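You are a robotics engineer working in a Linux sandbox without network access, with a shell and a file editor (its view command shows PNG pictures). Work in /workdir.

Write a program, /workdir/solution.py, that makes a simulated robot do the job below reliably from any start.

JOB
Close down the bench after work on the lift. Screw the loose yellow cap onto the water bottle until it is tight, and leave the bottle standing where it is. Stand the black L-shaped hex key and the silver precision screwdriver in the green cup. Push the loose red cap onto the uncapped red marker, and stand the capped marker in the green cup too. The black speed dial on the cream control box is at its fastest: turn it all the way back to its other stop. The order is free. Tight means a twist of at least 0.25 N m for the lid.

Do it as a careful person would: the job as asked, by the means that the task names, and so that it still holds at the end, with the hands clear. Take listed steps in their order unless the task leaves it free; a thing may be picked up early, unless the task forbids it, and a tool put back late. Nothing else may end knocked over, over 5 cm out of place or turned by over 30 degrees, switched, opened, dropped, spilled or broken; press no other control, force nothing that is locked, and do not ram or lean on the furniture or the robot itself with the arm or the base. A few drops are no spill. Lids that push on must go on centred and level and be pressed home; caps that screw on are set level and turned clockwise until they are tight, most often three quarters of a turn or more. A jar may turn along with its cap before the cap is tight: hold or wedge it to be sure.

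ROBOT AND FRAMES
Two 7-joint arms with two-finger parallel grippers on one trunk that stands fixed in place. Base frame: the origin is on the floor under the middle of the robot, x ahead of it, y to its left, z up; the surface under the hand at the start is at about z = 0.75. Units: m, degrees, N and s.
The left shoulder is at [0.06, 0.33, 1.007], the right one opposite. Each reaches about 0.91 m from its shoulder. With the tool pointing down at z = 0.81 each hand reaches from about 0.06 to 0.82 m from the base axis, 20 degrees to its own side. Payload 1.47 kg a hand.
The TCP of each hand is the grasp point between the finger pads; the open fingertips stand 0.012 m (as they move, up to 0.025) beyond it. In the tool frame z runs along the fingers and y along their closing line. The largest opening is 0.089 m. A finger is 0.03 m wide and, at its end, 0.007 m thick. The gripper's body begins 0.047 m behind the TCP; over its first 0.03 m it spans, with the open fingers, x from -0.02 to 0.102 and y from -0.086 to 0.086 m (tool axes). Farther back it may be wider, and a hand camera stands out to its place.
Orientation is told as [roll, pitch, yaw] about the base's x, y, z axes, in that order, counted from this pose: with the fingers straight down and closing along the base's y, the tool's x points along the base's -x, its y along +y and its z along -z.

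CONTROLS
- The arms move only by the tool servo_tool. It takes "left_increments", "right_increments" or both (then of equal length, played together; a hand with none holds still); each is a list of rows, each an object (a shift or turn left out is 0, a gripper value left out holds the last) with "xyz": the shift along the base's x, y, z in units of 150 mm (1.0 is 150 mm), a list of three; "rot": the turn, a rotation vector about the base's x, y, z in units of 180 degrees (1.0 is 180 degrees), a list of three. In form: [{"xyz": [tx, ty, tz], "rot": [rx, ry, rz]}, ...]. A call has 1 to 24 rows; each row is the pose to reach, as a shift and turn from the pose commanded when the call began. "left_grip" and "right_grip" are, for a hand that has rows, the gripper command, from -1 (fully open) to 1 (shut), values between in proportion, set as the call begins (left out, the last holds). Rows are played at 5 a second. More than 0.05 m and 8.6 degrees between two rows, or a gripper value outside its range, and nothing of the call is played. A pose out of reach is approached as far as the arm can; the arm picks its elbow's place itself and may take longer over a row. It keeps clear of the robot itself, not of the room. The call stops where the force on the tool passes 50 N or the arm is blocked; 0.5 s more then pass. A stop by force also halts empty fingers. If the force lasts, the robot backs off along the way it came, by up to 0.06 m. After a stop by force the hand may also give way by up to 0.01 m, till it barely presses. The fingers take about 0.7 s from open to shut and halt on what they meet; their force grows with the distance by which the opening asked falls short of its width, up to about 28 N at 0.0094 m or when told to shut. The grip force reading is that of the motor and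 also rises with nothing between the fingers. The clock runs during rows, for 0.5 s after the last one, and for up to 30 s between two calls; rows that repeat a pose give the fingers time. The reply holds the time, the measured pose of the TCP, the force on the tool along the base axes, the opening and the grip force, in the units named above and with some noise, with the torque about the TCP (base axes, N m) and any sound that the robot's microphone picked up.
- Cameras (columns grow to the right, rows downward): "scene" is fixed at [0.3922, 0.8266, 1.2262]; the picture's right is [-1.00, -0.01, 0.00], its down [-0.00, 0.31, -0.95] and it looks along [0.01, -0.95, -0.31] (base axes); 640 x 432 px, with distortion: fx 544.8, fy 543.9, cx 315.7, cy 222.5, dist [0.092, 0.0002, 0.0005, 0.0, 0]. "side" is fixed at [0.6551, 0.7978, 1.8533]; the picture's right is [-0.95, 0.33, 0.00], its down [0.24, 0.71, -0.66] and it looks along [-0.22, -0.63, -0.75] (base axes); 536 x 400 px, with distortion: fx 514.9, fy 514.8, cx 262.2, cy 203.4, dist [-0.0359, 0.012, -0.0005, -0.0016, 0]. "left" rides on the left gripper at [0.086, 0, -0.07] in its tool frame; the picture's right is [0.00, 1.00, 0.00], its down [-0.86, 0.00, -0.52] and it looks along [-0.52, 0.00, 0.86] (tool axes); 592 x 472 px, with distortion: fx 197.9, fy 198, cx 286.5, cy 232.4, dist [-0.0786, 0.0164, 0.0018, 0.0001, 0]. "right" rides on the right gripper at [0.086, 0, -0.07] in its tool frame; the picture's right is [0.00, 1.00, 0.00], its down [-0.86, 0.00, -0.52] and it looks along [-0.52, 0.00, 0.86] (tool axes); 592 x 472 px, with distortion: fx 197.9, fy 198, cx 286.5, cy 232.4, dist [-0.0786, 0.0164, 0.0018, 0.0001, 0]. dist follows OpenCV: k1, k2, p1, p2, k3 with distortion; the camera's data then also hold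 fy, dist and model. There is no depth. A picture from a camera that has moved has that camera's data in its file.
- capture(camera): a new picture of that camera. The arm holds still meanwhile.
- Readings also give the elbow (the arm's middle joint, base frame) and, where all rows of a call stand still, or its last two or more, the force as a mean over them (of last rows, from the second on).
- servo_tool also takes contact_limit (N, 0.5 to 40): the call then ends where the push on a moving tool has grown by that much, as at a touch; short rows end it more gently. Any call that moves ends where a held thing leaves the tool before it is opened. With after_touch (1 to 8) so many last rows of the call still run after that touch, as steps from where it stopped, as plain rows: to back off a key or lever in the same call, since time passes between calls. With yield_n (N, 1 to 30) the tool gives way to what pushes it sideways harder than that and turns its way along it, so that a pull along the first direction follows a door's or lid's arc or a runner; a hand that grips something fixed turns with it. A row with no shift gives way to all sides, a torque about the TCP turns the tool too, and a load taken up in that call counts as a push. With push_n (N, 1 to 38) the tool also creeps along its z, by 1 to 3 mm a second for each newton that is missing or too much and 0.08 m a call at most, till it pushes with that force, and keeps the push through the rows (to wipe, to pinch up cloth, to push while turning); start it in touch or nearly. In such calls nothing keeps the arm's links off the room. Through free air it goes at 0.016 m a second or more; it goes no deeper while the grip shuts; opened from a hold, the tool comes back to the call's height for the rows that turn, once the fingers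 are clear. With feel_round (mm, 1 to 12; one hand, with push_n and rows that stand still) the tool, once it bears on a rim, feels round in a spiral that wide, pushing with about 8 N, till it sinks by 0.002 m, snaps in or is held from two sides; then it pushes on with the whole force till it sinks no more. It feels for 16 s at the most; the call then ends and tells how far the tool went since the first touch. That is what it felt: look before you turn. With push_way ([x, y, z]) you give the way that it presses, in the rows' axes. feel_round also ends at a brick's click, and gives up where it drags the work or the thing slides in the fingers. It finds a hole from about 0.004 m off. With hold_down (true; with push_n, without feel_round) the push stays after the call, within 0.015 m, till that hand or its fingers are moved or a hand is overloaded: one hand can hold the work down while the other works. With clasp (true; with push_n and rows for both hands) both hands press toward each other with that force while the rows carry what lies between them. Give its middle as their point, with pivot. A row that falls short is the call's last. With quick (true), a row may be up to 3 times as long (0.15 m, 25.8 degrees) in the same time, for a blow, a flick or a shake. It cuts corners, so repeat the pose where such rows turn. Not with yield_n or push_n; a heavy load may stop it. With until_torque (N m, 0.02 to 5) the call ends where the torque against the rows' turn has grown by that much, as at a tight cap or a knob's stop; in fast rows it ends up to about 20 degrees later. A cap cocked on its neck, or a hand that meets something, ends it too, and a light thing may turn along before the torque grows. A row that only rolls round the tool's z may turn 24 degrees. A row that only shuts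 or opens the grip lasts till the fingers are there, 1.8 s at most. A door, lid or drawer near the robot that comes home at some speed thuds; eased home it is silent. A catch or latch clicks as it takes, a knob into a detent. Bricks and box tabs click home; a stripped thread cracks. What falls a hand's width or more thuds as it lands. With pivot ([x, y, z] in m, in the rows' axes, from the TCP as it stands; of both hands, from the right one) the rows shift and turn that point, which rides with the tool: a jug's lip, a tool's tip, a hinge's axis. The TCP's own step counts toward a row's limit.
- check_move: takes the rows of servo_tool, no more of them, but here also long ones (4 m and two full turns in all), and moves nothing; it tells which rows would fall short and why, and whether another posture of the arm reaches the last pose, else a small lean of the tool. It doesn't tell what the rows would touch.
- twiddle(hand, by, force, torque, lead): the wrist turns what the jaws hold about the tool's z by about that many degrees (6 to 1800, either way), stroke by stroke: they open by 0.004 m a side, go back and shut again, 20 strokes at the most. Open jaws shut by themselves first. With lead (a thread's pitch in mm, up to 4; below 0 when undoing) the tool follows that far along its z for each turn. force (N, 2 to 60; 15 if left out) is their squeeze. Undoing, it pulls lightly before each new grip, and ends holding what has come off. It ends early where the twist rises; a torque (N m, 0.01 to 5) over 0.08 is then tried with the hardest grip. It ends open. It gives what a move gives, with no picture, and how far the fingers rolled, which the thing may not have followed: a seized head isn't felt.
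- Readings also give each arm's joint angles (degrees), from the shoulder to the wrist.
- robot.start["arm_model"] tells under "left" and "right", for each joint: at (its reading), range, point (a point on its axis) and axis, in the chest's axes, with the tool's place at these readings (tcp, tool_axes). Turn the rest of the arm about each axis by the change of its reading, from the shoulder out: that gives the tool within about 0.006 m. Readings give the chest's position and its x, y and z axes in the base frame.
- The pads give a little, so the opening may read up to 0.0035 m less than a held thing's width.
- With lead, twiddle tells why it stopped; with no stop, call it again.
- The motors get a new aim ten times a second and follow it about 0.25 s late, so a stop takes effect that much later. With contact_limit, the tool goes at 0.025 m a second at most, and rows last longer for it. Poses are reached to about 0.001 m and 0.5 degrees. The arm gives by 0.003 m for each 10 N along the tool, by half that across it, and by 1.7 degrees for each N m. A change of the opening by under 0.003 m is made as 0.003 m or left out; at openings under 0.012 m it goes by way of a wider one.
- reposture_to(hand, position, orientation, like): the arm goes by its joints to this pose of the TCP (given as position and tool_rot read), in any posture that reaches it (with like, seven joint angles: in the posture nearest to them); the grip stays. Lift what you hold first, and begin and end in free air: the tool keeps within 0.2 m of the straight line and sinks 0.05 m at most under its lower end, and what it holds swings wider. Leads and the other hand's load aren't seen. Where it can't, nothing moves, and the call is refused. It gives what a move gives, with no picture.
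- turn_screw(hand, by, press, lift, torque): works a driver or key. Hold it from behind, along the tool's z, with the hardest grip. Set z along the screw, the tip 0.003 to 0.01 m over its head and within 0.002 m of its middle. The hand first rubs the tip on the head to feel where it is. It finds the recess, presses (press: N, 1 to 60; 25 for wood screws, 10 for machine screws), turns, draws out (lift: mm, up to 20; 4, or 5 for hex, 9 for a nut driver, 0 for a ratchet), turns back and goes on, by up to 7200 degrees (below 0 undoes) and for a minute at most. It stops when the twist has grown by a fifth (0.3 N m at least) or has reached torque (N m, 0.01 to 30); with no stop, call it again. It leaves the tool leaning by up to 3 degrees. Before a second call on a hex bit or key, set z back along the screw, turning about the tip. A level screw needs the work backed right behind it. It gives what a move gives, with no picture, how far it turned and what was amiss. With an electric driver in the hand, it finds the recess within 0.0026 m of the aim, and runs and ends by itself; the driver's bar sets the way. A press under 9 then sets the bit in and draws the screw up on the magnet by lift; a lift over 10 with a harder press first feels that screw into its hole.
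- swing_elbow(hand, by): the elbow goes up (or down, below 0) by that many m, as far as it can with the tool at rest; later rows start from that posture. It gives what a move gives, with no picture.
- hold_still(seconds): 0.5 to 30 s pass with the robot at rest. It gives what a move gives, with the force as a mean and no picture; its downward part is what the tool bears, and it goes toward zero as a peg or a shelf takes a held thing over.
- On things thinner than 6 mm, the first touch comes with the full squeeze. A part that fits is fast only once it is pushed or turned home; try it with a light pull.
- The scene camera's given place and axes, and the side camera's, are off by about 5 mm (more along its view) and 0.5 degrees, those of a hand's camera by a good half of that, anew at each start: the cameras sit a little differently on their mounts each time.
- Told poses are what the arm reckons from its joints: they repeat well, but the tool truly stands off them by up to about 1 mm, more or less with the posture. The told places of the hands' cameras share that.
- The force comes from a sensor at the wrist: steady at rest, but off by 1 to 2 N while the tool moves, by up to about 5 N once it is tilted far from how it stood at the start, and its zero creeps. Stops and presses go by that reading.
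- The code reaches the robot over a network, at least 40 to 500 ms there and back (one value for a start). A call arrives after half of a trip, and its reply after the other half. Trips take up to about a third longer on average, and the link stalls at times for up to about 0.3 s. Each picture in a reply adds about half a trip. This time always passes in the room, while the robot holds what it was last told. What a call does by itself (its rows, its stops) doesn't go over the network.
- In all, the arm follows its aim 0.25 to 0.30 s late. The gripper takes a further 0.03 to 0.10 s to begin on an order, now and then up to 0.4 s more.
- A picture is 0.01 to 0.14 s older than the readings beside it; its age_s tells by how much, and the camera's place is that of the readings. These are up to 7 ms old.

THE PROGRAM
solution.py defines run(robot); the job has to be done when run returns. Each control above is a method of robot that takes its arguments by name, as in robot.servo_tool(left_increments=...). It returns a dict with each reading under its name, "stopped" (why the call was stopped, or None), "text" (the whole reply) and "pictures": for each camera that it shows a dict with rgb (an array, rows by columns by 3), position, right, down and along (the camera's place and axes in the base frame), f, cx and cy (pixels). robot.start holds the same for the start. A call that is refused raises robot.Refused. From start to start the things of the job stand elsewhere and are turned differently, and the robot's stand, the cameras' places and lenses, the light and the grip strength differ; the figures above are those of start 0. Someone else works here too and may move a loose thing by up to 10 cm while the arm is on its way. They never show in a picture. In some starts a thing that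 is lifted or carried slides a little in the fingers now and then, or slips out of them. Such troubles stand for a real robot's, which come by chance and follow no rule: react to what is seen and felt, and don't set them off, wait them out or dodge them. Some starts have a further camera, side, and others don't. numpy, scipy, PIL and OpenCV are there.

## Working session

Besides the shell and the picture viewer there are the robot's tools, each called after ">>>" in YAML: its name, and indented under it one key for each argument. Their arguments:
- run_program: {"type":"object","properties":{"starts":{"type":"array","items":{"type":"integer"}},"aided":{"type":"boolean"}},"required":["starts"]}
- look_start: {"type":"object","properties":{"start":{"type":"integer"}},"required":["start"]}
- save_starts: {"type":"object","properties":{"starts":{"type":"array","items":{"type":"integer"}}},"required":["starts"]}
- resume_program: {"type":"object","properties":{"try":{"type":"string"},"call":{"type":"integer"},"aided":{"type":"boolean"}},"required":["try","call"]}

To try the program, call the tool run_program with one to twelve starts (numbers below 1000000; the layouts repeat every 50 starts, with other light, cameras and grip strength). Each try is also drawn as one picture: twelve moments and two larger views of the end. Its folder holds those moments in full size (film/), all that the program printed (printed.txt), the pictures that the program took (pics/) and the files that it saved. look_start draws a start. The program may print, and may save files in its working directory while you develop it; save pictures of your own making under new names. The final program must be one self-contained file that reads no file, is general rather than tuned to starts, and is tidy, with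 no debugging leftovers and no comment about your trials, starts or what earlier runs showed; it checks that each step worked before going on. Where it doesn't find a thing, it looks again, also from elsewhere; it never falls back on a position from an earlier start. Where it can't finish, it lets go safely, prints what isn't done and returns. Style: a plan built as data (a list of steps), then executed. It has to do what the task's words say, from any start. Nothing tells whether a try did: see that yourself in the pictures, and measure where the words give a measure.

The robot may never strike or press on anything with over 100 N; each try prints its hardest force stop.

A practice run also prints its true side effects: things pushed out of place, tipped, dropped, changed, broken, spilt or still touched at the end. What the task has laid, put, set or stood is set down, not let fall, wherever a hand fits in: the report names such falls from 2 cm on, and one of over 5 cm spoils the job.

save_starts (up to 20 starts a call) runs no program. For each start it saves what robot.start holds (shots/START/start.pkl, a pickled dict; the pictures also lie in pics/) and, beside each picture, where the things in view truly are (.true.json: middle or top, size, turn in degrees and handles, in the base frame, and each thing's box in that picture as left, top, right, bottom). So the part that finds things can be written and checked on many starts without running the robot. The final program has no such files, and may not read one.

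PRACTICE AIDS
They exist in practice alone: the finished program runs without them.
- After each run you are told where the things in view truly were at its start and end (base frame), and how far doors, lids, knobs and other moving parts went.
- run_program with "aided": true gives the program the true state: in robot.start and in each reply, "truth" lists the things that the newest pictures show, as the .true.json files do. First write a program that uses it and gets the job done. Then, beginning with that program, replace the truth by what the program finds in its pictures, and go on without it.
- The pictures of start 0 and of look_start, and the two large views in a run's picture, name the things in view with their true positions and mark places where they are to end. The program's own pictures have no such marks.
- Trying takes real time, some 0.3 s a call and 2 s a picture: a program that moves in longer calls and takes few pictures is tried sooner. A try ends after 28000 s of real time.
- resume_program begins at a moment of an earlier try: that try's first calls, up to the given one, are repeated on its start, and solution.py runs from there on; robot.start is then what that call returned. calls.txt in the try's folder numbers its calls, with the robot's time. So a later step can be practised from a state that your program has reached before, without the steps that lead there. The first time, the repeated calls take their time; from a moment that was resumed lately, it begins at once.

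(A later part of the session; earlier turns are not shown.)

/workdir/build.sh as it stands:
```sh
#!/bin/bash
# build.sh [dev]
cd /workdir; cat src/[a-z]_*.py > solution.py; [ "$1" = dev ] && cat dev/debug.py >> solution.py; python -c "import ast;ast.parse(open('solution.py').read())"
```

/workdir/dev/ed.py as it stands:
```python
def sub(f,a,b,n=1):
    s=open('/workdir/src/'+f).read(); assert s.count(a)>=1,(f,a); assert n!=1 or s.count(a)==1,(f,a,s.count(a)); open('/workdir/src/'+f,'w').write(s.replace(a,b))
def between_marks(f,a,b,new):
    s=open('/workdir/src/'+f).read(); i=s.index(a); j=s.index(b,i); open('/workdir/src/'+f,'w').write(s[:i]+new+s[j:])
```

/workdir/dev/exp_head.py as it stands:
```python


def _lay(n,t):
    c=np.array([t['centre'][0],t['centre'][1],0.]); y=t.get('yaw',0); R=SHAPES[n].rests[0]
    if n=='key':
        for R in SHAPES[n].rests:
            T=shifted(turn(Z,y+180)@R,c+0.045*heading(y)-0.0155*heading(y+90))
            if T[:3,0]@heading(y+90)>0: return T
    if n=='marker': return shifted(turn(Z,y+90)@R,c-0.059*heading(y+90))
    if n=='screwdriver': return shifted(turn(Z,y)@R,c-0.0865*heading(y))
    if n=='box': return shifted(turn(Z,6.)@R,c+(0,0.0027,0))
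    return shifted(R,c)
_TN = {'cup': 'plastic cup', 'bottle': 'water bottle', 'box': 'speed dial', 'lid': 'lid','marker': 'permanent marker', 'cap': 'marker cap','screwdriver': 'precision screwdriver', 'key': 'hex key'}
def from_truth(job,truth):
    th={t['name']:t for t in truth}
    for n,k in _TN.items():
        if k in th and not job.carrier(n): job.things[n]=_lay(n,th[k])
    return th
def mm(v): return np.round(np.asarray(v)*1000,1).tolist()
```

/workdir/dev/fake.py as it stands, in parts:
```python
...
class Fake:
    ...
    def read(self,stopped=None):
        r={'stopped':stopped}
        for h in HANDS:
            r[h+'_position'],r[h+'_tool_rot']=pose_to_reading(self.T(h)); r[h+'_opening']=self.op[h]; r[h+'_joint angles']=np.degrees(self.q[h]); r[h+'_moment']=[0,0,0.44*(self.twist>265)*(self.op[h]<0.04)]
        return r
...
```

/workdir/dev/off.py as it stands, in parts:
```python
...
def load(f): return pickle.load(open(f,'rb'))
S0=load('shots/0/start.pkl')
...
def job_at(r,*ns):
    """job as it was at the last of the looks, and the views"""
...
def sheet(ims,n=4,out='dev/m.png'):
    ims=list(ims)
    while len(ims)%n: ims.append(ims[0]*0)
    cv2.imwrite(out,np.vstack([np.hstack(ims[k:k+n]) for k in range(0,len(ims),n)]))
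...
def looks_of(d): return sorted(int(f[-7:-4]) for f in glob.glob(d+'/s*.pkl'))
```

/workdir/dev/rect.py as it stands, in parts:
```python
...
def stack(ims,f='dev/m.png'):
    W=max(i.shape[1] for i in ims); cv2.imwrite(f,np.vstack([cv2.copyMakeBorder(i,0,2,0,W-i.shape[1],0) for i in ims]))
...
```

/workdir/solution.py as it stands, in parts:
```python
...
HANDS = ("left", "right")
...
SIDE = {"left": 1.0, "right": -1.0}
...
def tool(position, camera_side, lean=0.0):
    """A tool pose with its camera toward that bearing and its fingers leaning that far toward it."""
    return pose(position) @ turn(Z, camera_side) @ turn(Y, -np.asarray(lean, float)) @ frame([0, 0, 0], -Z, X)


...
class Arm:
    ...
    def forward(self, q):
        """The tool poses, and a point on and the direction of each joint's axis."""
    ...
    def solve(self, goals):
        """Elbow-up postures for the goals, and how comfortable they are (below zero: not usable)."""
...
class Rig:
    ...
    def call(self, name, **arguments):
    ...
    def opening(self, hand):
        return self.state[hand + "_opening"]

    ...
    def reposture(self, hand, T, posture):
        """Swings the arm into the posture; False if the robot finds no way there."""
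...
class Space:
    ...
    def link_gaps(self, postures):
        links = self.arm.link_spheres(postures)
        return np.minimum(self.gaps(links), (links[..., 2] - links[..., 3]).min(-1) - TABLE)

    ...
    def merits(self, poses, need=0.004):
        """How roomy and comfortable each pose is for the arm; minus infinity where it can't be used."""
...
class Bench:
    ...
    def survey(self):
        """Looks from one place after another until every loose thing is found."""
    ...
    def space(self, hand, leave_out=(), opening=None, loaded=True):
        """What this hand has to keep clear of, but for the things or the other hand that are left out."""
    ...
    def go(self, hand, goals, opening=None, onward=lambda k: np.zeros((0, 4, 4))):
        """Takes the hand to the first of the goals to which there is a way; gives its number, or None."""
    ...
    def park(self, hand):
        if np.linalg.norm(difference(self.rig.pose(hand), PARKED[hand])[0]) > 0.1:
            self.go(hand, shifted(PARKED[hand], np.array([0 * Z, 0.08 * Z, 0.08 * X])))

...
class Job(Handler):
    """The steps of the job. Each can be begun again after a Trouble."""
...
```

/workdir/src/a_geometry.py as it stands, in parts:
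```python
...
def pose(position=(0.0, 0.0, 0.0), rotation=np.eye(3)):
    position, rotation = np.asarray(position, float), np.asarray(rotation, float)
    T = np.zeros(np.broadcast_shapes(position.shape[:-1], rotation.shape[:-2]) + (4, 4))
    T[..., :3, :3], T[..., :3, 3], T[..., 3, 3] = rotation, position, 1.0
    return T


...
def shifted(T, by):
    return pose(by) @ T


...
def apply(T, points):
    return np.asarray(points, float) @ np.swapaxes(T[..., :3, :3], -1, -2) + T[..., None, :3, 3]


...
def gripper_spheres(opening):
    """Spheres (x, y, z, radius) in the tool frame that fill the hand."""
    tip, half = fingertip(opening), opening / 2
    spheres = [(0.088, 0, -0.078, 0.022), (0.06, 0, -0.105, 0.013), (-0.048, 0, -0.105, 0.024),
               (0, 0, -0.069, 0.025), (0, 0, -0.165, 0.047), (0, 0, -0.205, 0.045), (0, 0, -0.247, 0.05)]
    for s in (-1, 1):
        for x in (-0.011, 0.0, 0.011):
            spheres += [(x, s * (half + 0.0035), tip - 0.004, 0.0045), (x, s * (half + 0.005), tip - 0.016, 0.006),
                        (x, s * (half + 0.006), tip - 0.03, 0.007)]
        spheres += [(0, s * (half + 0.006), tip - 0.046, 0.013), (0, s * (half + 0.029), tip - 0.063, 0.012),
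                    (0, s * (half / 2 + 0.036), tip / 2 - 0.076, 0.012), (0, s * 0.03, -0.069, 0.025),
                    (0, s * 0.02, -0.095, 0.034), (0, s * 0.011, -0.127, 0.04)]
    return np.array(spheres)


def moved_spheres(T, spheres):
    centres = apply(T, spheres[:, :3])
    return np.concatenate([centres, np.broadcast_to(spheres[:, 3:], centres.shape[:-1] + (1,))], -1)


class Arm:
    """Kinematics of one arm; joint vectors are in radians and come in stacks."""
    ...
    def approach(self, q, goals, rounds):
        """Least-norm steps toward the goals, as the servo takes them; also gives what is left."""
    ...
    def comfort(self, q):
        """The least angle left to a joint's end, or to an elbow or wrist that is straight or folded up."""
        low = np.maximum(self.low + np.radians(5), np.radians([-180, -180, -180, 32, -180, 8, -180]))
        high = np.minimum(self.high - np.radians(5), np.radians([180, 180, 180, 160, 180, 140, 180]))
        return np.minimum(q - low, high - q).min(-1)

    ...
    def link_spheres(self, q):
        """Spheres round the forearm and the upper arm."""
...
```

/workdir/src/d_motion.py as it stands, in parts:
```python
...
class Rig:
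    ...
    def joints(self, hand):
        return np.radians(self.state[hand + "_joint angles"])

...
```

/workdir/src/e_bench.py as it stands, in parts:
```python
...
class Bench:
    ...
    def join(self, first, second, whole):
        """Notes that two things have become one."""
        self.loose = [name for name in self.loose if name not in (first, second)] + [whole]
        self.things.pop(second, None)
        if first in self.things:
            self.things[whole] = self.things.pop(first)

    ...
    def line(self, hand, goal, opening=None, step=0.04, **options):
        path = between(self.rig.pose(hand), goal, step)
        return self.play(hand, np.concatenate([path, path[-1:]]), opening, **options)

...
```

```bash
cd /workdir && cat > dev/t1.py <<'EOF'
exec(open('dev/off.py').read())
np.set_printoptions(precision=4,suppress=True,linewidth=160)
for n in (173,176,182,185):
    d=load('runs/027_start15/s%03d.pkl'%n); s=d['state']
    print(n,s['left_position'],s['left_tool_rot'],s['left_joint angles'],s['left_elbow'],[ (k,v) for k,v in s.items() if 'reach' in k or 'short' in k])
job,v=job_at('027_start15',176); arm=job.rig.arms['left']; print(np.degrees(arm.low),np.degrees(arm.high)); T=job.rig.pose('left')
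q=job.rig.joints('left')
for dz in (0,.01,.024):
    qq,e=arm.approach(q[None],shifted(T,-dz*Z)[None],6); print(np.degrees(qq),e,arm.comfort(qq))
print([k for k in s])
EOF
python dev/t1.py; sed -n 140,218p src/a_geometry.py
```

```text
173 [0.3588, -0.2708, 0.8506] [0.2, 18.3, 100.6] [57.4, 34.8, 6.0, 94.4, 4.0, 33.6, -20.6] [0.169, 0.1502, 1.2179] [('every row is in reach', ''), ('right hand would fall short', 'row 9, 10, 11, 12, 13, 14, 15, 16, 17 (row 9: the arm would meet the other arm; short by 0.003 m and 3.0 degrees; another posture of the arm reaches the last pose)')]
176 [0.352, -0.2712, 0.8056] [-0.2, 18.5, 100.5] [58.0, 38.6, 6.1, 96.5, 3.2, 27.3, -19.9] [0.174, 0.1371, 1.2029] [('every row is in reach', ''), ('right hand would fall short', 'row 9, 10, 11, 12, 13, 14, 15, 16, 17 (row 9: the arm would meet the other arm; short by 0.003 m and 3.0 degrees; another posture of the arm reaches the last pose)')]
182 [0.3532, -0.274, 0.8514] [0.1, 15.6, 101.1] [58.5, 35.9, 5.6, 91.2, 1.7, 38.0, -17.5] [0.1671, 0.145, 1.2139] [('every row is in reach', ''), ('right hand would fall short', 'row 9, 10, 11, 12, 13, 14, 15, 16, 17 (row 9: the arm would meet the other arm; short by 0.003 m and 3.0 degrees; another posture of the arm reaches the last pose)')]
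185 [0.3529, -0.2735, 0.805] [-0.1, 15.0, 101.0] [58.8, 40.4, 5.5, 91.9, 1.0, 33.4, -17.2] [0.1751, 0.131, 1.196] [('every row is in reach', ''), ('right hand would fall short', 'row 9, 10, 11, 12, 13, 14, 15, 16, 17 (row 9: the arm would meet the other arm; short by 0.003 m and 3.0 degrees; another posture of the arm reaches the last pose)')]
[-175. -116. -175.   -3. -175.  -95. -175.] [175. 118. 175. 181. 175. 178. 175.]
[[ 57.993   38.6414   6.0625  96.4001   3.1662  27.3963 -19.9104]] [0.] [0.3385]
[[ 58.0162  39.7282   6.0505  96.4264   3.1542  26.2885 -20.0076]] [0.] [0.3192]
[[ 58.0504  41.3034   6.0325  96.3673   3.1354  24.7797 -20.1441]] [0.] [0.2929]
['stopped', 't', 'left_position', 'left_tool_rot', 'left_ft_force', 'left_moment', 'left_opening', 'left_grip_force', 'left_joint angles', 'left_elbow', 'right_position', 'right_tool_rot', 'right_ft_force', 'right_moment', 'right_opening', 'right_grip_force', 'right_joint angles', 'right_elbow', 'chest position', 'chest axes', 'truth', 'arm_model', 'every row is in reach', "left joints allow a turn about the tool's z of", 'left_mean force', 'right_mean force', 'taken', "right joints allow a turn about the tool's z of", 'heard', 'stopped in row 16 (right hand)', 'right hand would fall short', 'stopped in row 11 (left hand)', 'stopped in row 14 (left hand)', 'stopped in row 10 (right hand)', 'the left forearm leant on something, up to 22 N', 'the left forearm leant on something, up to 21 N']
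class Arm:
    """Kinematics of one arm; joint vectors are in radians and come in stacks."""

    def __init__(self, start, hand):
        model = start["arm_model"][hand]
        chest = np.array(start["chest position"])
        self.zero = np.radians(model["at"])
        self.low, self.high = np.radians(model["range"]).T
        self.points = np.array(model["point"]) + chest
        self.axes = unit(model["axis"])
        self.cross = np.array([np.cross(np.eye(3), axis) for axis in self.axes])
        self.tcp = frame(np.array(model["tcp"]) + chest, model["tool_axes"][2], model["tool_axes"][0])
        self.shoulder = self.points[0]
        self.roll = np.sign(self.axes[6] @ self.tcp[:3, 2])         # which way the last joint turns the tool

    def forward(self, q):
        """The tool poses, and a point on and the direction of each joint's axis."""
        R, t = np.broadcast_to(np.eye(3), (len(q), 3, 3)), np.zeros((len(q), 3))
        points, axes = [], []
        for j, K in enumerate(self.cross):
            points.append(R @ self.points[j] + t)
            axes.append(R @ self.axes[j])
            angle = (q[:, j] - self.zero[j])[:, None, None]
            R = R @ (np.eye(3) + np.sin(angle) * K + (1 - np.cos(angle)) * (K @ K))
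            t = points[-1] - R @ self.points[j]
        return pose(t, R) @ self.tcp, np.stack(points, 1), np.stack(axes, 1)

    def approach(self, q, goals, rounds):
        """Least-norm steps toward the goals, as the servo takes them; also gives what is left."""
        for k in range(rounds + 1):
            T, points, axes = self.forward(q)
            shift, spin = difference(T, goals)
            error = np.hstack([shift, 0.3 * spin])
            if k < rounds:
                J = np.concatenate([np.cross(axes, T[:, None, :3, 3] - points), 0.3 * axes], 2)
                gram = np.swapaxes(J, 1, 2) @ J + 2e-4 * np.eye(6)
                step = (J @ np.linalg.solve(gram, error[..., None]))[..., 0]
                q = q + step * np.minimum(1.0, 0.35 / np.maximum(np.abs(step).max(1, keepdims=True), 1e-9))
        return q, np.linalg.norm(error, axis=1)

    def solve(self, goals):
        """Elbow-up postures for the goals, and how comfortable they are (below zero: not usable)."""
        wrist = goals[:, :3, 3] - 0.25 * goals[:, :3, 2] - self.shoulder
        q = np.tile(np.radians([0.0, 0, 0, 110, 0, 70, 0]), (len(goals), 1))
        q[:, 0] = np.arctan2(wrist[:, 1], wrist[:, 0]) * self.axes[0, 2]
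        for _ in range(3):
            T, _, axes = self.forward(q)
            x, want = T[:, :3, 0], goals[:, :3, 0]
            q[:, 6] += np.arctan2(np.sum(np.cross(x, want) * axes[:, 6], 1), np.sum(x * want, 1))
            q, error = self.approach(q, goals, 6)
        q[:, 6] = (q[:, 6] + np.pi) % (2 * np.pi) - np.pi
        return q, np.where(error < 0.001, self.comfort(q), -1.0)

    def comfort(self, q):
        """The least angle left to a joint's end, or to an elbow or wrist that is straight or folded up."""
        low = np.maximum(self.low + np.radians(5), np.radians([-180, -180, -180, 32, -180, 8, -180]))
        high = np.minimum(self.high - np.radians(5), np.radians([180, 180, 180, 160, 180, 140, 180]))
        return np.minimum(q - low, high - q).min(-1)

    def follow(self, q, path):
        """The postures that the servo passes along a path from q, or None if it would not get through."""
        postures, q = [], q[None]
        for goal in path:
            q, error = self.approach(q, goal[None], 2)
            if error[0] > 0.001:
                q, error = self.approach(q, goal[None], 6)
            if error[0] > 0.002 or np.minimum(q - self.low, self.high - q).min() < np.radians(3):
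                return None
            postures.append(q[0])
        return np.array(postures)

    def link_spheres(self, q):
        """Spheres round the forearm and the upper arm."""
        _, points, _ = self.forward(q)
        shoulder, elbow, wrist = points[:, 1], points[:, 3], points[:, 5]
        centres = [wrist + (elbow - wrist) * part for part in np.linspace(0, 1, 7)]
        centres += [elbow + (shoulder - elbow) * part for part in (0.25, 0.5, 0.75)]
        radii = np.array([0.055, 0.06, 0.065, 0.07, 0.07, 0.07, 0.07, 0.07, 0.07, 0.07])
        return np.concatenate([np.stack(centres, 1), np.broadcast_to(radii[:, None], (len(q), len(radii), 1))], -1)
```

```bash
cd /workdir && cat > dev/t1.py <<'EOF'
import pickle,glob,sys
exec(''.join(open(f).read() for f in sorted(glob.glob('src/[a-z]_*.py'))))
known=('stopped in row','every row','joints allow','mean force','would fall short')
for r in sorted(glob.glob(sys.argv[1])):
    fs=sorted(f for f in glob.glob(r+'/s*.pkl') if not f.endswith('900.pkl'))
    if not fs: continue
    odd=lambda f:[k for k in pickle.load(open(f,'rb'))['state'] if k.count(' ')>2 and not any(x in k for x in known)]
    if odd(fs[-1]):
        seen=set()
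        for f in fs:
            new=[k for k in odd(f) if k not in seen]; seen|=set(new)
            if new: print(f,new)
EOF
python dev/t1.py 'runs/02[2-7]*'; ls runs/027_start15/film
```

```text
runs/022_start2/s051.pkl ['the right tool went since the first touch']
runs/022_start5/s182.pkl ['the left tool went since the first touch']
runs/022_start6/s051.pkl ['the right tool went since the first touch']
runs/022_start8/s066.pkl ['the right tool went since the first touch']
runs/026_start13/s048.pkl ['the right tool went since the first touch']
runs/026_start13/s074.pkl ['the left forearm leant on something, up to 11 N', 'the left forearm leant on something, up to 6 N']
runs/026_start6/s048.pkl ['the right tool went since the first touch']
runs/026_start7/s048.pkl ['the right tool went since the first touch']
runs/026_start8/s048.pkl ['the right tool went since the first touch']
runs/027_start15/s182.pkl ['the left forearm leant on something, up to 22 N', 'the left forearm leant on something, up to 21 N']
runs/027_start15/s191.pkl ['the left forearm leant on something, up to 20 N']
runs/027_start15/s200.pkl ['the left forearm leant on something, up to 24 N', 'the left forearm leant on something, up to 23 N']
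runs/027_start15/s209.pkl ['the left forearm leant on something, up to 19 N']
runs/027_start15/s264.pkl ['the left forearm leant on something, up to 12 N']
runs/027_start15/s291.pkl ['the left forearm leant on something, up to 11 N']
runs/027_start15/s300.pkl ['the left forearm leant on something, up to 17 N']
runs/027_start15/s346.pkl ['the left forearm leant on something, up to 13 N']
runs/027_start15/s419.pkl ['the left forearm leant on something, up to 18 N']
runs/027_start16/s049.pkl ['the right tool went since the first touch']
runs/027_start20/s048.pkl ['the right tool went since the first touch']
runs/027_start21/s051.pkl ['the right tool went since the first touch']
00_0s.png
01_50s.png
02_87s.png
03_128s.png
04_188s.png
05_269s.png
06_423s.png
07_585s.png
08_764s.png
09_897s.png
10_1052s.png
11_1173s.png
```

```bash
cd /workdir && python -c "
import cv2,numpy as np
a=[cv2.imread('runs/027_start15/film/%s.png'%n) for n in ('06_423s','07_585s')]
a+= [cv2.imread(f) for f in sorted(__import__('glob').glob('runs/026_start13/film/*'))[3:5]]
print([x.shape for x in a],sorted(__import__('glob').glob('runs/026_start13/film/*')))
cv2.imwrite('dev/m.png',np.vstack([np.hstack(a[:2]),np.hstack(a[2:])]))"; dev/L 026_start13 "turned True" 12; sed -n '64,75p' runs/026_start13/calls.txt
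```

```text
[(400, 640, 3), (400, 640, 3), (400, 640, 3), (400, 640, 3)] ['runs/026_start13/film/00_0s.png', 'runs/026_start13/film/01_43s.png', 'runs/026_start13/film/02_64s.png', 'runs/026_start13/film/03_90s.png', 'runs/026_start13/film/04_111s.png', 'runs/026_start13/film/05_147s.png', 'runs/026_start13/film/06_175s.png', 'runs/026_start13/film/07_223s.png', 'runs/026_start13/film/08_262s.png', 'runs/026_start13/film/09_327s.png', 'runs/026_start13/film/10_388s.png', 'runs/026_start13/film/11_470s.png']
 64  140  turned True 263 twist 0.42
 68  145 turn_dial
 74  161  refit box at [743,-5,804] err [0.6,-2.5,-0] head 5.7 dialyaw 70.0
 74  161  dial True -35.0
 78  172  . r 21 rows {until_torque: 0.3} -> [744.1,-1.5,831.7] op 10.9 F [0.7,-1.6,-0.1] M [-0.07,-0.11,-0.26] None click []
 82  176  refit box at [742,-6,804] err [-0.1,-2.9,-0] head 5.6 dialyaw 0.0
 82  176  dial True 37.0
 82  176 stand_in_cup key
 82  176  take key
 82  176  take key
 86  189  close_in left key
 87  189  refit key at [410,345,753] err [-0.2,-0.4,0.8] dyaw 0.7
64 139.6 s servo_tool
65 140.7 s servo_tool
66 141.9 s servo_tool
67 143.3 s servo_tool
68 145.0 s servo_tool
69 147.3 s check_move
70 152.9 s servo_tool
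71 156.6 s servo_tool
72 157.1 s check_move
73 161.2 s servo_tool
74 161.4 s capture
75 163.0 s servo_tool
```

View /workdir/dev/m.png

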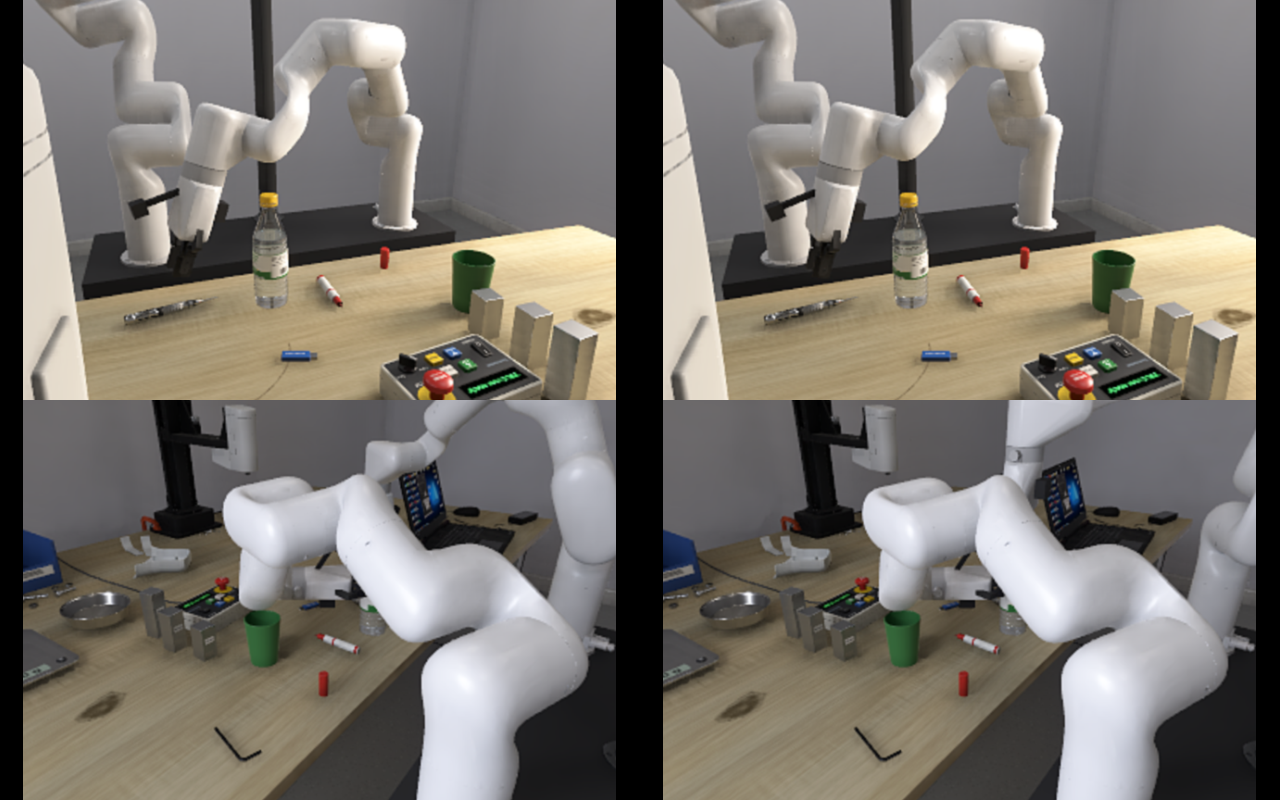

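```bash
cd /workdir && ./build.sh && cat >> solution.py <<'EOF'


def run(robot):
    import pickle
    job = Job(robot); job.survey(); rig = job.rig; out = []
    def snap(tag):
        pics = {c: rig.call("capture", camera=c)["pictures"][c] for c in ("scene", "side")}
        out.append(dict(tag=tag, q={h: rig.joints(h) for h in HANDS}, op=rig.opening("right"), pics=pics))
        pickle.dump(out, open("arm.pkl", "wb"))
    for h in HANDS:
        job.park(h)
        q = np.radians([130 * SIDE[h] * rig.arms[h].axes[0, 2], -20, 0, 90, 0, 100, 0])
        print(h, rig.reposture(h, rig.arms[h].forward(q[None])[0][0], q), np.degrees(rig.joints(h)))
    snap("back")
    q = np.radians([0, -20, 0, 90, 0, 100, 0]); print(rig.reposture("right", rig.arms["right"].forward(q[None])[0][0], q))
    rng = np.random.default_rng(1); n = 0
    while n < 36:
        G = tool(rng.uniform((0.3, -0.4, 0.82), (0.7, 0.25, 0.98), (30, 3)), rng.uniform(-180, 180, 30), rng.uniform(0, 90, 30))
        sp = job.space("right"); m = sp.merits(G, 0.03); qs = sp.arm.solve(G)[0]
        G = G[np.isfinite(m) & (sp.link_gaps(qs) > 0.039)][:3]
        try:
            if job.go("right", G) is not None:
                snap(n); n += 1
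        except Trouble as e: print(e)
EOF
```

```text
(no output)
```

>>> run_program:
  starts: [0]
  aided: true

```text
start 0: the program ran to its end; ended at 333 s after 188 calls; force stops 0; side effects: none; picture: runs/028_start0/film.png
truly, at the start (base frame, m): water bottle middle [0.534, -0.026, 0.856], turned 8.0 degrees; hex key middle [0.342, 0.097, 0.752], turned 86.0 degrees; plastic cup middle [0.439, -0.018, 0.8], turned 14.0 degrees; permanent marker middle [0.449, 0.1, 0.759], turned -90.0 degrees; precision screwdriver middle [0.409, -0.152, 0.759], turned -161.0 degrees; speed dial middle [0.742, 0.097, 0.804], turned to 70.0 degrees (shut 0.0, open 70.0); marker cap middle [0.37, 0.261, 0.773], turned -90.0 degrees; usb stick middle [0.614, -0.017, 0.754], turned -20.0 degrees; lid middle [0.65, -0.1, 0.756], turned -90.0 degrees
truly, at the end (base frame, m): water bottle middle [0.534, -0.026, 0.856], turned 8.0 degrees; hex key middle [0.342, 0.097, 0.752], turned 86.0 degrees; plastic cup middle [0.439, -0.018, 0.8], turned 14.0 degrees; permanent marker middle [0.449, 0.1, 0.759], turned -90.0 degrees; precision screwdriver middle [0.409, -0.152, 0.759], turned -161.0 degrees; speed dial middle [0.742, 0.097, 0.804], turned to 70.0 degrees (shut 0.0, open 70.0); lid middle [0.65, -0.1, 0.756], turned -90.0 degrees; usb stick middle [0.614, -0.017, 0.754], turned -20.0 degrees; emergency stop middle [0.801, 0.103, 0.815], slid to 0.0 (shut 0.0, open 0.007); probe button middle [0.741, 0.14, 0.798], slid to -0.0 (shut 0.0, open 0.003); cycle button middle [0.77, 0.143, 0.798], slid to -0.0 (shut 0.0, open 0.003); down button middle [0.738, 0.173, 0.798], slid to -0.0 (shut 0.0, open 0.003); up button middle [0.766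, 0.176, 0.798], slid to -0.0 (shut 0.0, open 0.003); jog box middle [0.778, 0.161, 0.773], turned -84.0 degrees; power switch middle [0.742, 0.218, 0.798], turned to 20.0 degrees (shut 0.0, open 20.0)
truly, parts that move: speed dial turns from 0 (shut) to 70 (open) degrees: 70 at the start, 70 to 70 on the way, 70 at the end; power switch turns from 0 (shut) to 20 (open) degrees: 20 at the start, 20 to 20 on the way, 20 at the end; down button slides from 0 (shut) to 3 (open) mm: -0 at the start, -0 to -0 on the way, -0 at the end; probe button slides from 0 (shut) to 3 (open) mm: -0 at the start, -0 to -0 on the way, -0 at the end; up button slides from 0 (shut) to 3 (open) mm: -0 at the start, -0 to -0 on the way, -0 at the end; ctrl key slides from 0 (shut) to 2 (open) mm: -0 at the start, -0 to -0 on the way, -0 at the end; backtick key slides from 0 (shut) to 2 (open) mm: -0 at the start, -0 to -0 on the way, -0 at the end; tab key slides from 0 (shut) to 2 (open) mm: -0 at the start, -0 to -0 on the way, -0 at the end
left True [-125.3  -20.1   -3.3   90.    -1.2  100.     1.2]
right True [-125.3  -20.1   -3.3   90.1   -1.3  100.     1. ]
True
```

```bash
cd /workdir && cat > dev/carve.py <<'EOF'
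exec(open('dev/off.py').read())
np.set_printoptions(precision=4,suppress=True,linewidth=160)
D=load('runs/028_start0/arm.pkl'); arms={h:Arm(S0,h) for h in HANDS}
def proj(p,P):
    R=np.array([p['right'],p['down'],p['along']]); c=(P-p['position'])@R.T; x=c[...,:2]/c[...,2:]; r2=(x**2).sum(-1,keepdims=True); k=p['dist']
    return x*(1+k[0]*r2+k[1]*r2**2)*[p['f'],p['fy']]+[p['cx'],p['cy']], c[...,2]
def links(arm,q):
    R,t=np.eye(3),np.zeros(3); out=[]
    for j,K in enumerate(arm.cross):
        pt=R@arm.points[j]+t; a=q[j]-arm.zero[j]; R=R@(np.eye(3)+np.sin(a)*K+(1-np.cos(a))*K@K); t=pt-R@arm.points[j]; out.append(pose(t,R))
    return np.array(out)
if __name__=='__main__':
    for h in HANDS:
        a=arms[h]; T,p,ax=a.forward(np.zeros((1,7))); print(h); print(np.c_[p[0]-a.shoulder,ax[0]]); print(T[0]-pose(a.shoulder,0*np.eye(3)), a.shoulder)
    ims=[]
    for d in D[1:7]:
      for c in ('scene',):
        p=d['pics'][c]; im=p['rgb'][...,::-1].astype(np.uint8).copy(); a=arms['right']; q=d['q']['right']
        S=np.concatenate([a.link_spheres(q[None])[0],moved_spheres(a.forward(q[None])[0][0],gripper_spheres(d['op'])[:7])]); uv,z=proj(p,S[:,:3])
        for (u,v),zz,r in zip(uv,z,S[:,3]): cv2.circle(im,(int(u),int(v)),int(r*p['f']/zz),(255,0,255),1,cv2.LINE_AA)
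        ims.append(im[:330,100:600])
    sheet(ims,3)
EOF
python dev/carve.py
```

```text
left
[[ 0.      0.      0.      0.      0.     -1.    ]
 [ 0.      0.      0.     -0.0001  1.      0.    ]
 [ 0.0001  0.      0.293   0.     -0.     -1.    ]
 [ 0.0525  0.      0.293  -0.      1.      0.    ]
 [-0.0249 -0.      0.6355  0.0001  0.0001 -1.    ]
 [-0.0249 -0.      0.6355  0.0001  1.      0.    ]
 [-0.1009  0.      0.7324  0.0001  0.     -1.    ]]
[[-1.     -0.0001 -0.0001 -0.1008]
 [ 0.0001 -1.     -0.      0.    ]
 [-0.0001 -0.      1.      0.8822]
 [ 0.      0.      0.      0.    ]] [0.0599 0.3299 1.0069]
right
[[ 0.      0.      0.      0.      0.      1.    ]
 [ 0.      0.      0.      0.0001  1.      0.    ]
 [-0.      0.      0.293  -0.0001  0.      1.    ]
 [ 0.0525 -0.      0.293   0.0001  1.     -0.    ]
 [-0.025   0.0001  0.6354 -0.0001  0.0001  1.    ]
 [-0.025   0.0001  0.6354  0.      1.     -0.0001]
 [-0.1011  0.0001  0.7324 -0.0001  0.0001  1.    ]]
[[-1.     -0.     -0.0001 -0.1011]
 [ 0.     -1.      0.0001  0.0001]
 [-0.0001  0.0001  1.      0.8822]
 [ 0.      0.      0.      0.    ]] [ 0.0599 -0.3301  1.0069]
```

View /workdir/dev/m.png

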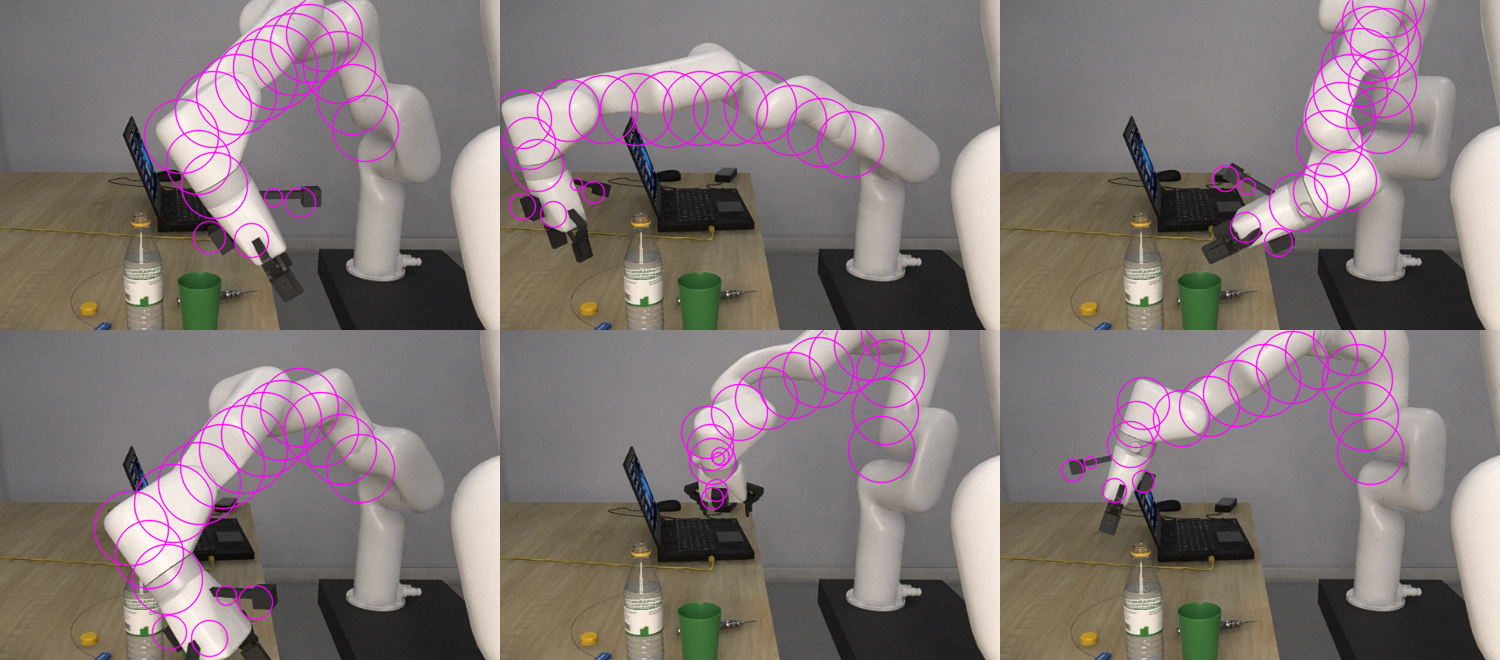

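```bash
cd /workdir && cat > dev/carve2.py <<'EOF'
exec(open('dev/carve.py').read().split("if __name__")[0])
a=arms['right']; masks={}
for c in ('scene','side'):
    st=np.array([cv2.GaussianBlur(d['pics'][c]['rgb'].astype(np.float32),(0,0),0.8) for d in D]); back=st[0]
    for i in range(1,len(D)):
        g=np.median(st[i].sum(-1)/back.sum(-1).clip(1)); im=st[i]/g
        ratio=np.log(im.clip(3)/back.clip(3)); lum=ratio.mean(-1); chroma=np.abs(ratio-lum[...,None]).max(-1)
        m=((lum>0.07)|(chroma>0.09)|(lum<-0.45)|((lum<-0.1)&(np.ptp(back,axis=-1)<14))).astype(np.uint8)
        m=cv2.morphologyEx(cv2.morphologyEx(m,cv2.MORPH_OPEN,np.ones((3,3))),cv2.MORPH_CLOSE,np.ones((7,7))); masks[i,c]=ndimage.binary_fill_holes(m)
L0=np.linalg.inv(links(a,np.zeros(7))); res={}; ims=[]
for j,(z0,z1) in {1:(-.1,.3),2:(.1,.42),3:(.2,.6),4:(.4,.75),5:(.53,.8),6:(.68,.94)}.items():
    g=np.stack(np.meshgrid(np.arange(-.26,.16,.005),np.arange(-.18,.18,.005),np.arange(z0,z1,.005),indexing='ij'),-1); P=g.reshape(-1,3)+a.shoulder
    fg=np.zeros(len(P)); n=np.zeros(len(P))
    for (i,c),m in masks.items():
        p=D[i]['pics'][c]; uv,z=proj(p,apply(links(a,D[i]['q']['right'])[j]@L0[j],P)); u,v=np.round(uv).astype(int).T
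        ok=(u>=0)&(v>=0)&(u<m.shape[1]-(75 if c=='scene' else 0))&(v<m.shape[0]); n+=ok; fg[ok]+=m[v[ok],u[ok]]
    V=((fg/np.maximum(n,1))*(n>15)).reshape(g.shape[:3]); res[j]=(g,V)
pickle.dump(res,open('dev/carved.pkl','wb'))
sheet([cv2.resize(masks[i,c].astype(np.uint8)*255,(320,216))[...,None].repeat(3,-1) for c in('scene','side') for i in (1,2,3,4)],4,'dev/m2.png')
EOF
python dev/carve2.py; cat > dev/carve3.py <<'EOF'
exec(open('dev/carve.py').read().split("if __name__")[0])
res=load('dev/carved.pkl'); K=1100
def draw(sph=None,thr=0.9):
    ims=[]
    for ax in (0,1):
        im=np.full((int(1.06*K),int(.44*K),3),255,np.uint8); f=lambda P:np.stack([(P[...,ax]+(.27 if ax==0 else .22))*K,(.95-P[...,2])*K],-1).astype(int)
        for j,(g,V) in res.items():
            lay=im.copy()
            for u,v in np.unique(f(g[V>thr]),axis=0): cv2.rectangle(lay,(u-3,v-3),(u+3,v+3),[(0,0,0),(200,0,0),(0,160,0),(0,0,220),(200,160,0),(180,0,180),(0,140,220)][j],-1)
            im=cv2.addWeighted(im,.55,lay,.45,0)
        for t in np.arange(-.3,1,.05):
            u,v=f(np.array([t,t,t])); cv2.line(im,(u,0),(u,2000),(190,)*3,1); cv2.line(im,(0,v),(900,v),(190,)*3,1); cv2.putText(im,'%.2f'%t,(0,v),0,.4,(0,0,0)); cv2.putText(im,'%.2f'%t,(u-14,12),0,.35,(0,0,0))
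        for s in ([] if sph is None else sph): cv2.circle(im,tuple(map(int,f(s[:3]))),int(s[3]*K),(0,0,0),1,cv2.LINE_AA)
        ims.append(im)
    cv2.imwrite('dev/m.png',np.hstack(ims))
if __name__=='__main__':
    a=arms['right']; q=np.zeros((1,7))
    draw(np.concatenate([a.link_spheres(q)[0],moved_spheres(a.forward(q)[0][0],gripper_spheres(D[1]['op']))])-np.r_[a.shoulder,0])
EOF
python dev/carve3.py
```

```text
(no output)
```

View /workdir/dev/m.png

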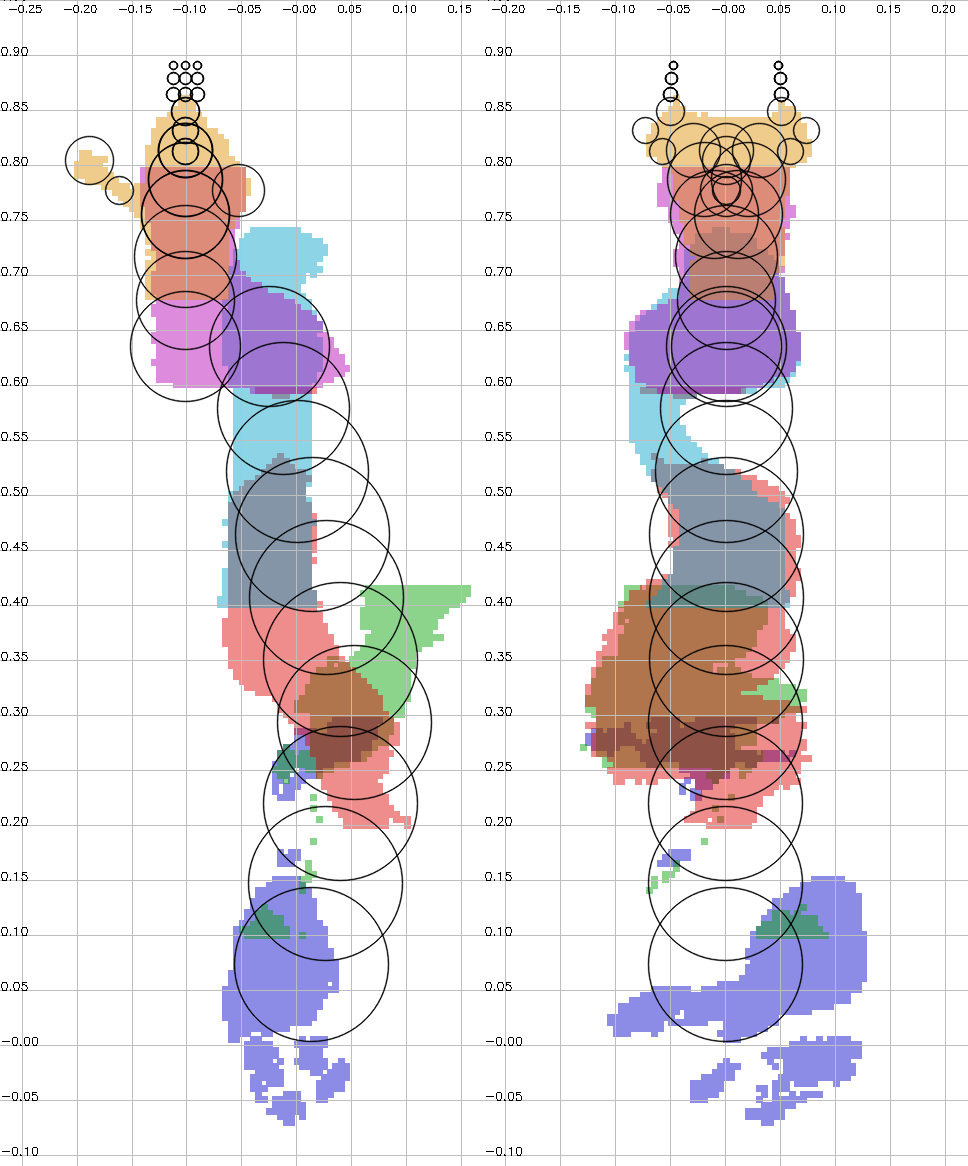

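```bash
cd /workdir && cat > dev/e1.py <<'EOF'
exec(open('dev/ed.py').read())
sub('a_geometry.py','''class Arm:
    """Kinematics''','''# Spheres that fill an arm with all joints at zero: the joint that carries each, its place from the shoulder, its radius.
ARM_SPHERES = np.array([
    (4, -0.025, 0.03, 0.635, 0.048), (4, -0.025, -0.01, 0.635, 0.048), (4, -0.025, -0.052, 0.635, 0.048),
    (4, -0.025, -0.058, 0.585, 0.042), (4, -0.025, -0.052, 0.535, 0.042), (4, -0.025, -0.012, 0.495, 0.049),
    (3, -0.025, 0.0, 0.45, 0.054), (3, -0.025, -0.008, 0.4, 0.057), (3, -0.015, -0.055, 0.36, 0.054),
    (3, 0.02, -0.075, 0.325, 0.054), (3, 0.052, -0.078, 0.293, 0.056), (2, 0.052, -0.03, 0.293, 0.055),
    (2, 0.052, 0.02, 0.293, 0.055), (2, 0.025, 0.02, 0.245, 0.056), (2, 0.0, 0.0, 0.2, 0.058),
    (1, 0.0, 0.03, 0.15, 0.058), (1, 0.0, 0.08, 0.1, 0.058), (1, 0.0, 0.08, 0.04, 0.06)])


class Arm:
    """Kinematics''')
s=open('src/a_geometry.py').read()
i=s.index("\n    def forward(self, q):"); j=s.index("    def approach(")
s=s[:i]+'''        self.carriers = ARM_SPHERES[:, 0].astype(int)
        self.flesh = np.linalg.inv(self.motions(np.zeros((1, 7)))[0, self.carriers]) @ pose(
            self.shoulder + ARM_SPHERES[:, 1:4])

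    def motions(self, q):
        """How the link after each joint has moved from where it was at the start."""
        R, t = np.broadcast_to(np.eye(3), (len(q), 3, 3)), np.zeros((len(q), 3))
        turns, shifts = [], []
        for point, K, angle in zip(self.points, self.cross, (q - self.zero).T[..., None, None]):
            moved = R @ point + t
            R = R @ (np.eye(3) + np.sin(angle) * K + (1 - np.cos(angle)) * (K @ K))
            t = moved - R @ point
            turns.append(R)
            shifts.append(t)
        return np.swapaxes(pose(shifts, turns), 0, 1)

    def forward(self, q):
        """The tool poses, and a point on and the direction of each joint's axis."""
        links = self.motions(q)
        points, axes = (np.einsum("njab,jb->nja", links[..., :3, :3], v) for v in (self.points, self.axes))
        return links[:, -1] @ self.tcp, points + links[..., :3, 3], axes

'''+s[j:]
i=s.index('        """Spheres round the forearm')
s=s[:i]+'''        """Spheres round the wrist, the forearm and the upper arm."""
        spheres = (self.motions(q)[:, self.carriers] @ self.flesh)[..., 3]
        spheres[..., 3] = ARM_SPHERES[:, 4]
        return spheres
'''
open('src/a_geometry.py','w').write(s)
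sub('a_geometry.py','(0.088, 0, -0.078, 0.022), (0.06, 0, -0.105, 0.013)','(0.088, 0, -0.078, 0.023), (0.06, 0, -0.105, 0.013)')
EOF
python dev/e1.py; cat > dev/t1.py <<'EOF'
exec(open('dev/carve.py').read().split("if __name__")[0])
ims=[]
def over(p,S):
    im=p['rgb'][...,::-1].astype(np.uint8).copy(); uv,z=proj(p,S[:,:3])
    for (u,v),zz,r in zip(uv,z,S[:,3]):
        if zz>0.1 and abs(u)+abs(v)<3000: cv2.circle(im,(int(u),int(v)),int(r*p['f']/zz),(255,0,255),1,cv2.LINE_AA)
    return im
def sph(h,q): a=arms[h]; return np.concatenate([a.link_spheres(q[None])[0],moved_spheres(a.forward(q[None])[0][0],gripper_spheres(.08)[:7])])
for d in (D[1],D[2],D[5]): ims.append(over(d['pics']['scene'],sph('right',d['q']['right']))[:330,100:600])
for r,f,n in (('027_start15','06_423s',191),('026_start13','04_111s',53),('026_start6',None,54)):
    if f is None: continue
    im=cv2.imread('runs/%s/film/%s.png'%(r,f))[:,23:616]; st=load('shots/%s/start.pkl'%r.split('start')[1]); p=dict(st['pictures']['scene']); p['rgb']=cv2.resize(im,p['rgb'].shape[1::-1])[...,::-1]
    n=min(looks_of('runs/'+r),key=lambda k:abs(k-n)); s=load('runs/%s/s%03d.pkl'%(r,n))['state']
    ims.append(cv2.resize(over(p,sph('left',np.radians(s['left_joint angles']))),(500,330)))
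ims.append(cv2.resize(over(S0['pictures']['side'],sph('left',np.radians(S0['left_joint angles']))),(500,330)))
sheet(ims,3)
EOF
python dev/t1.py
```

```text
(no output)
```

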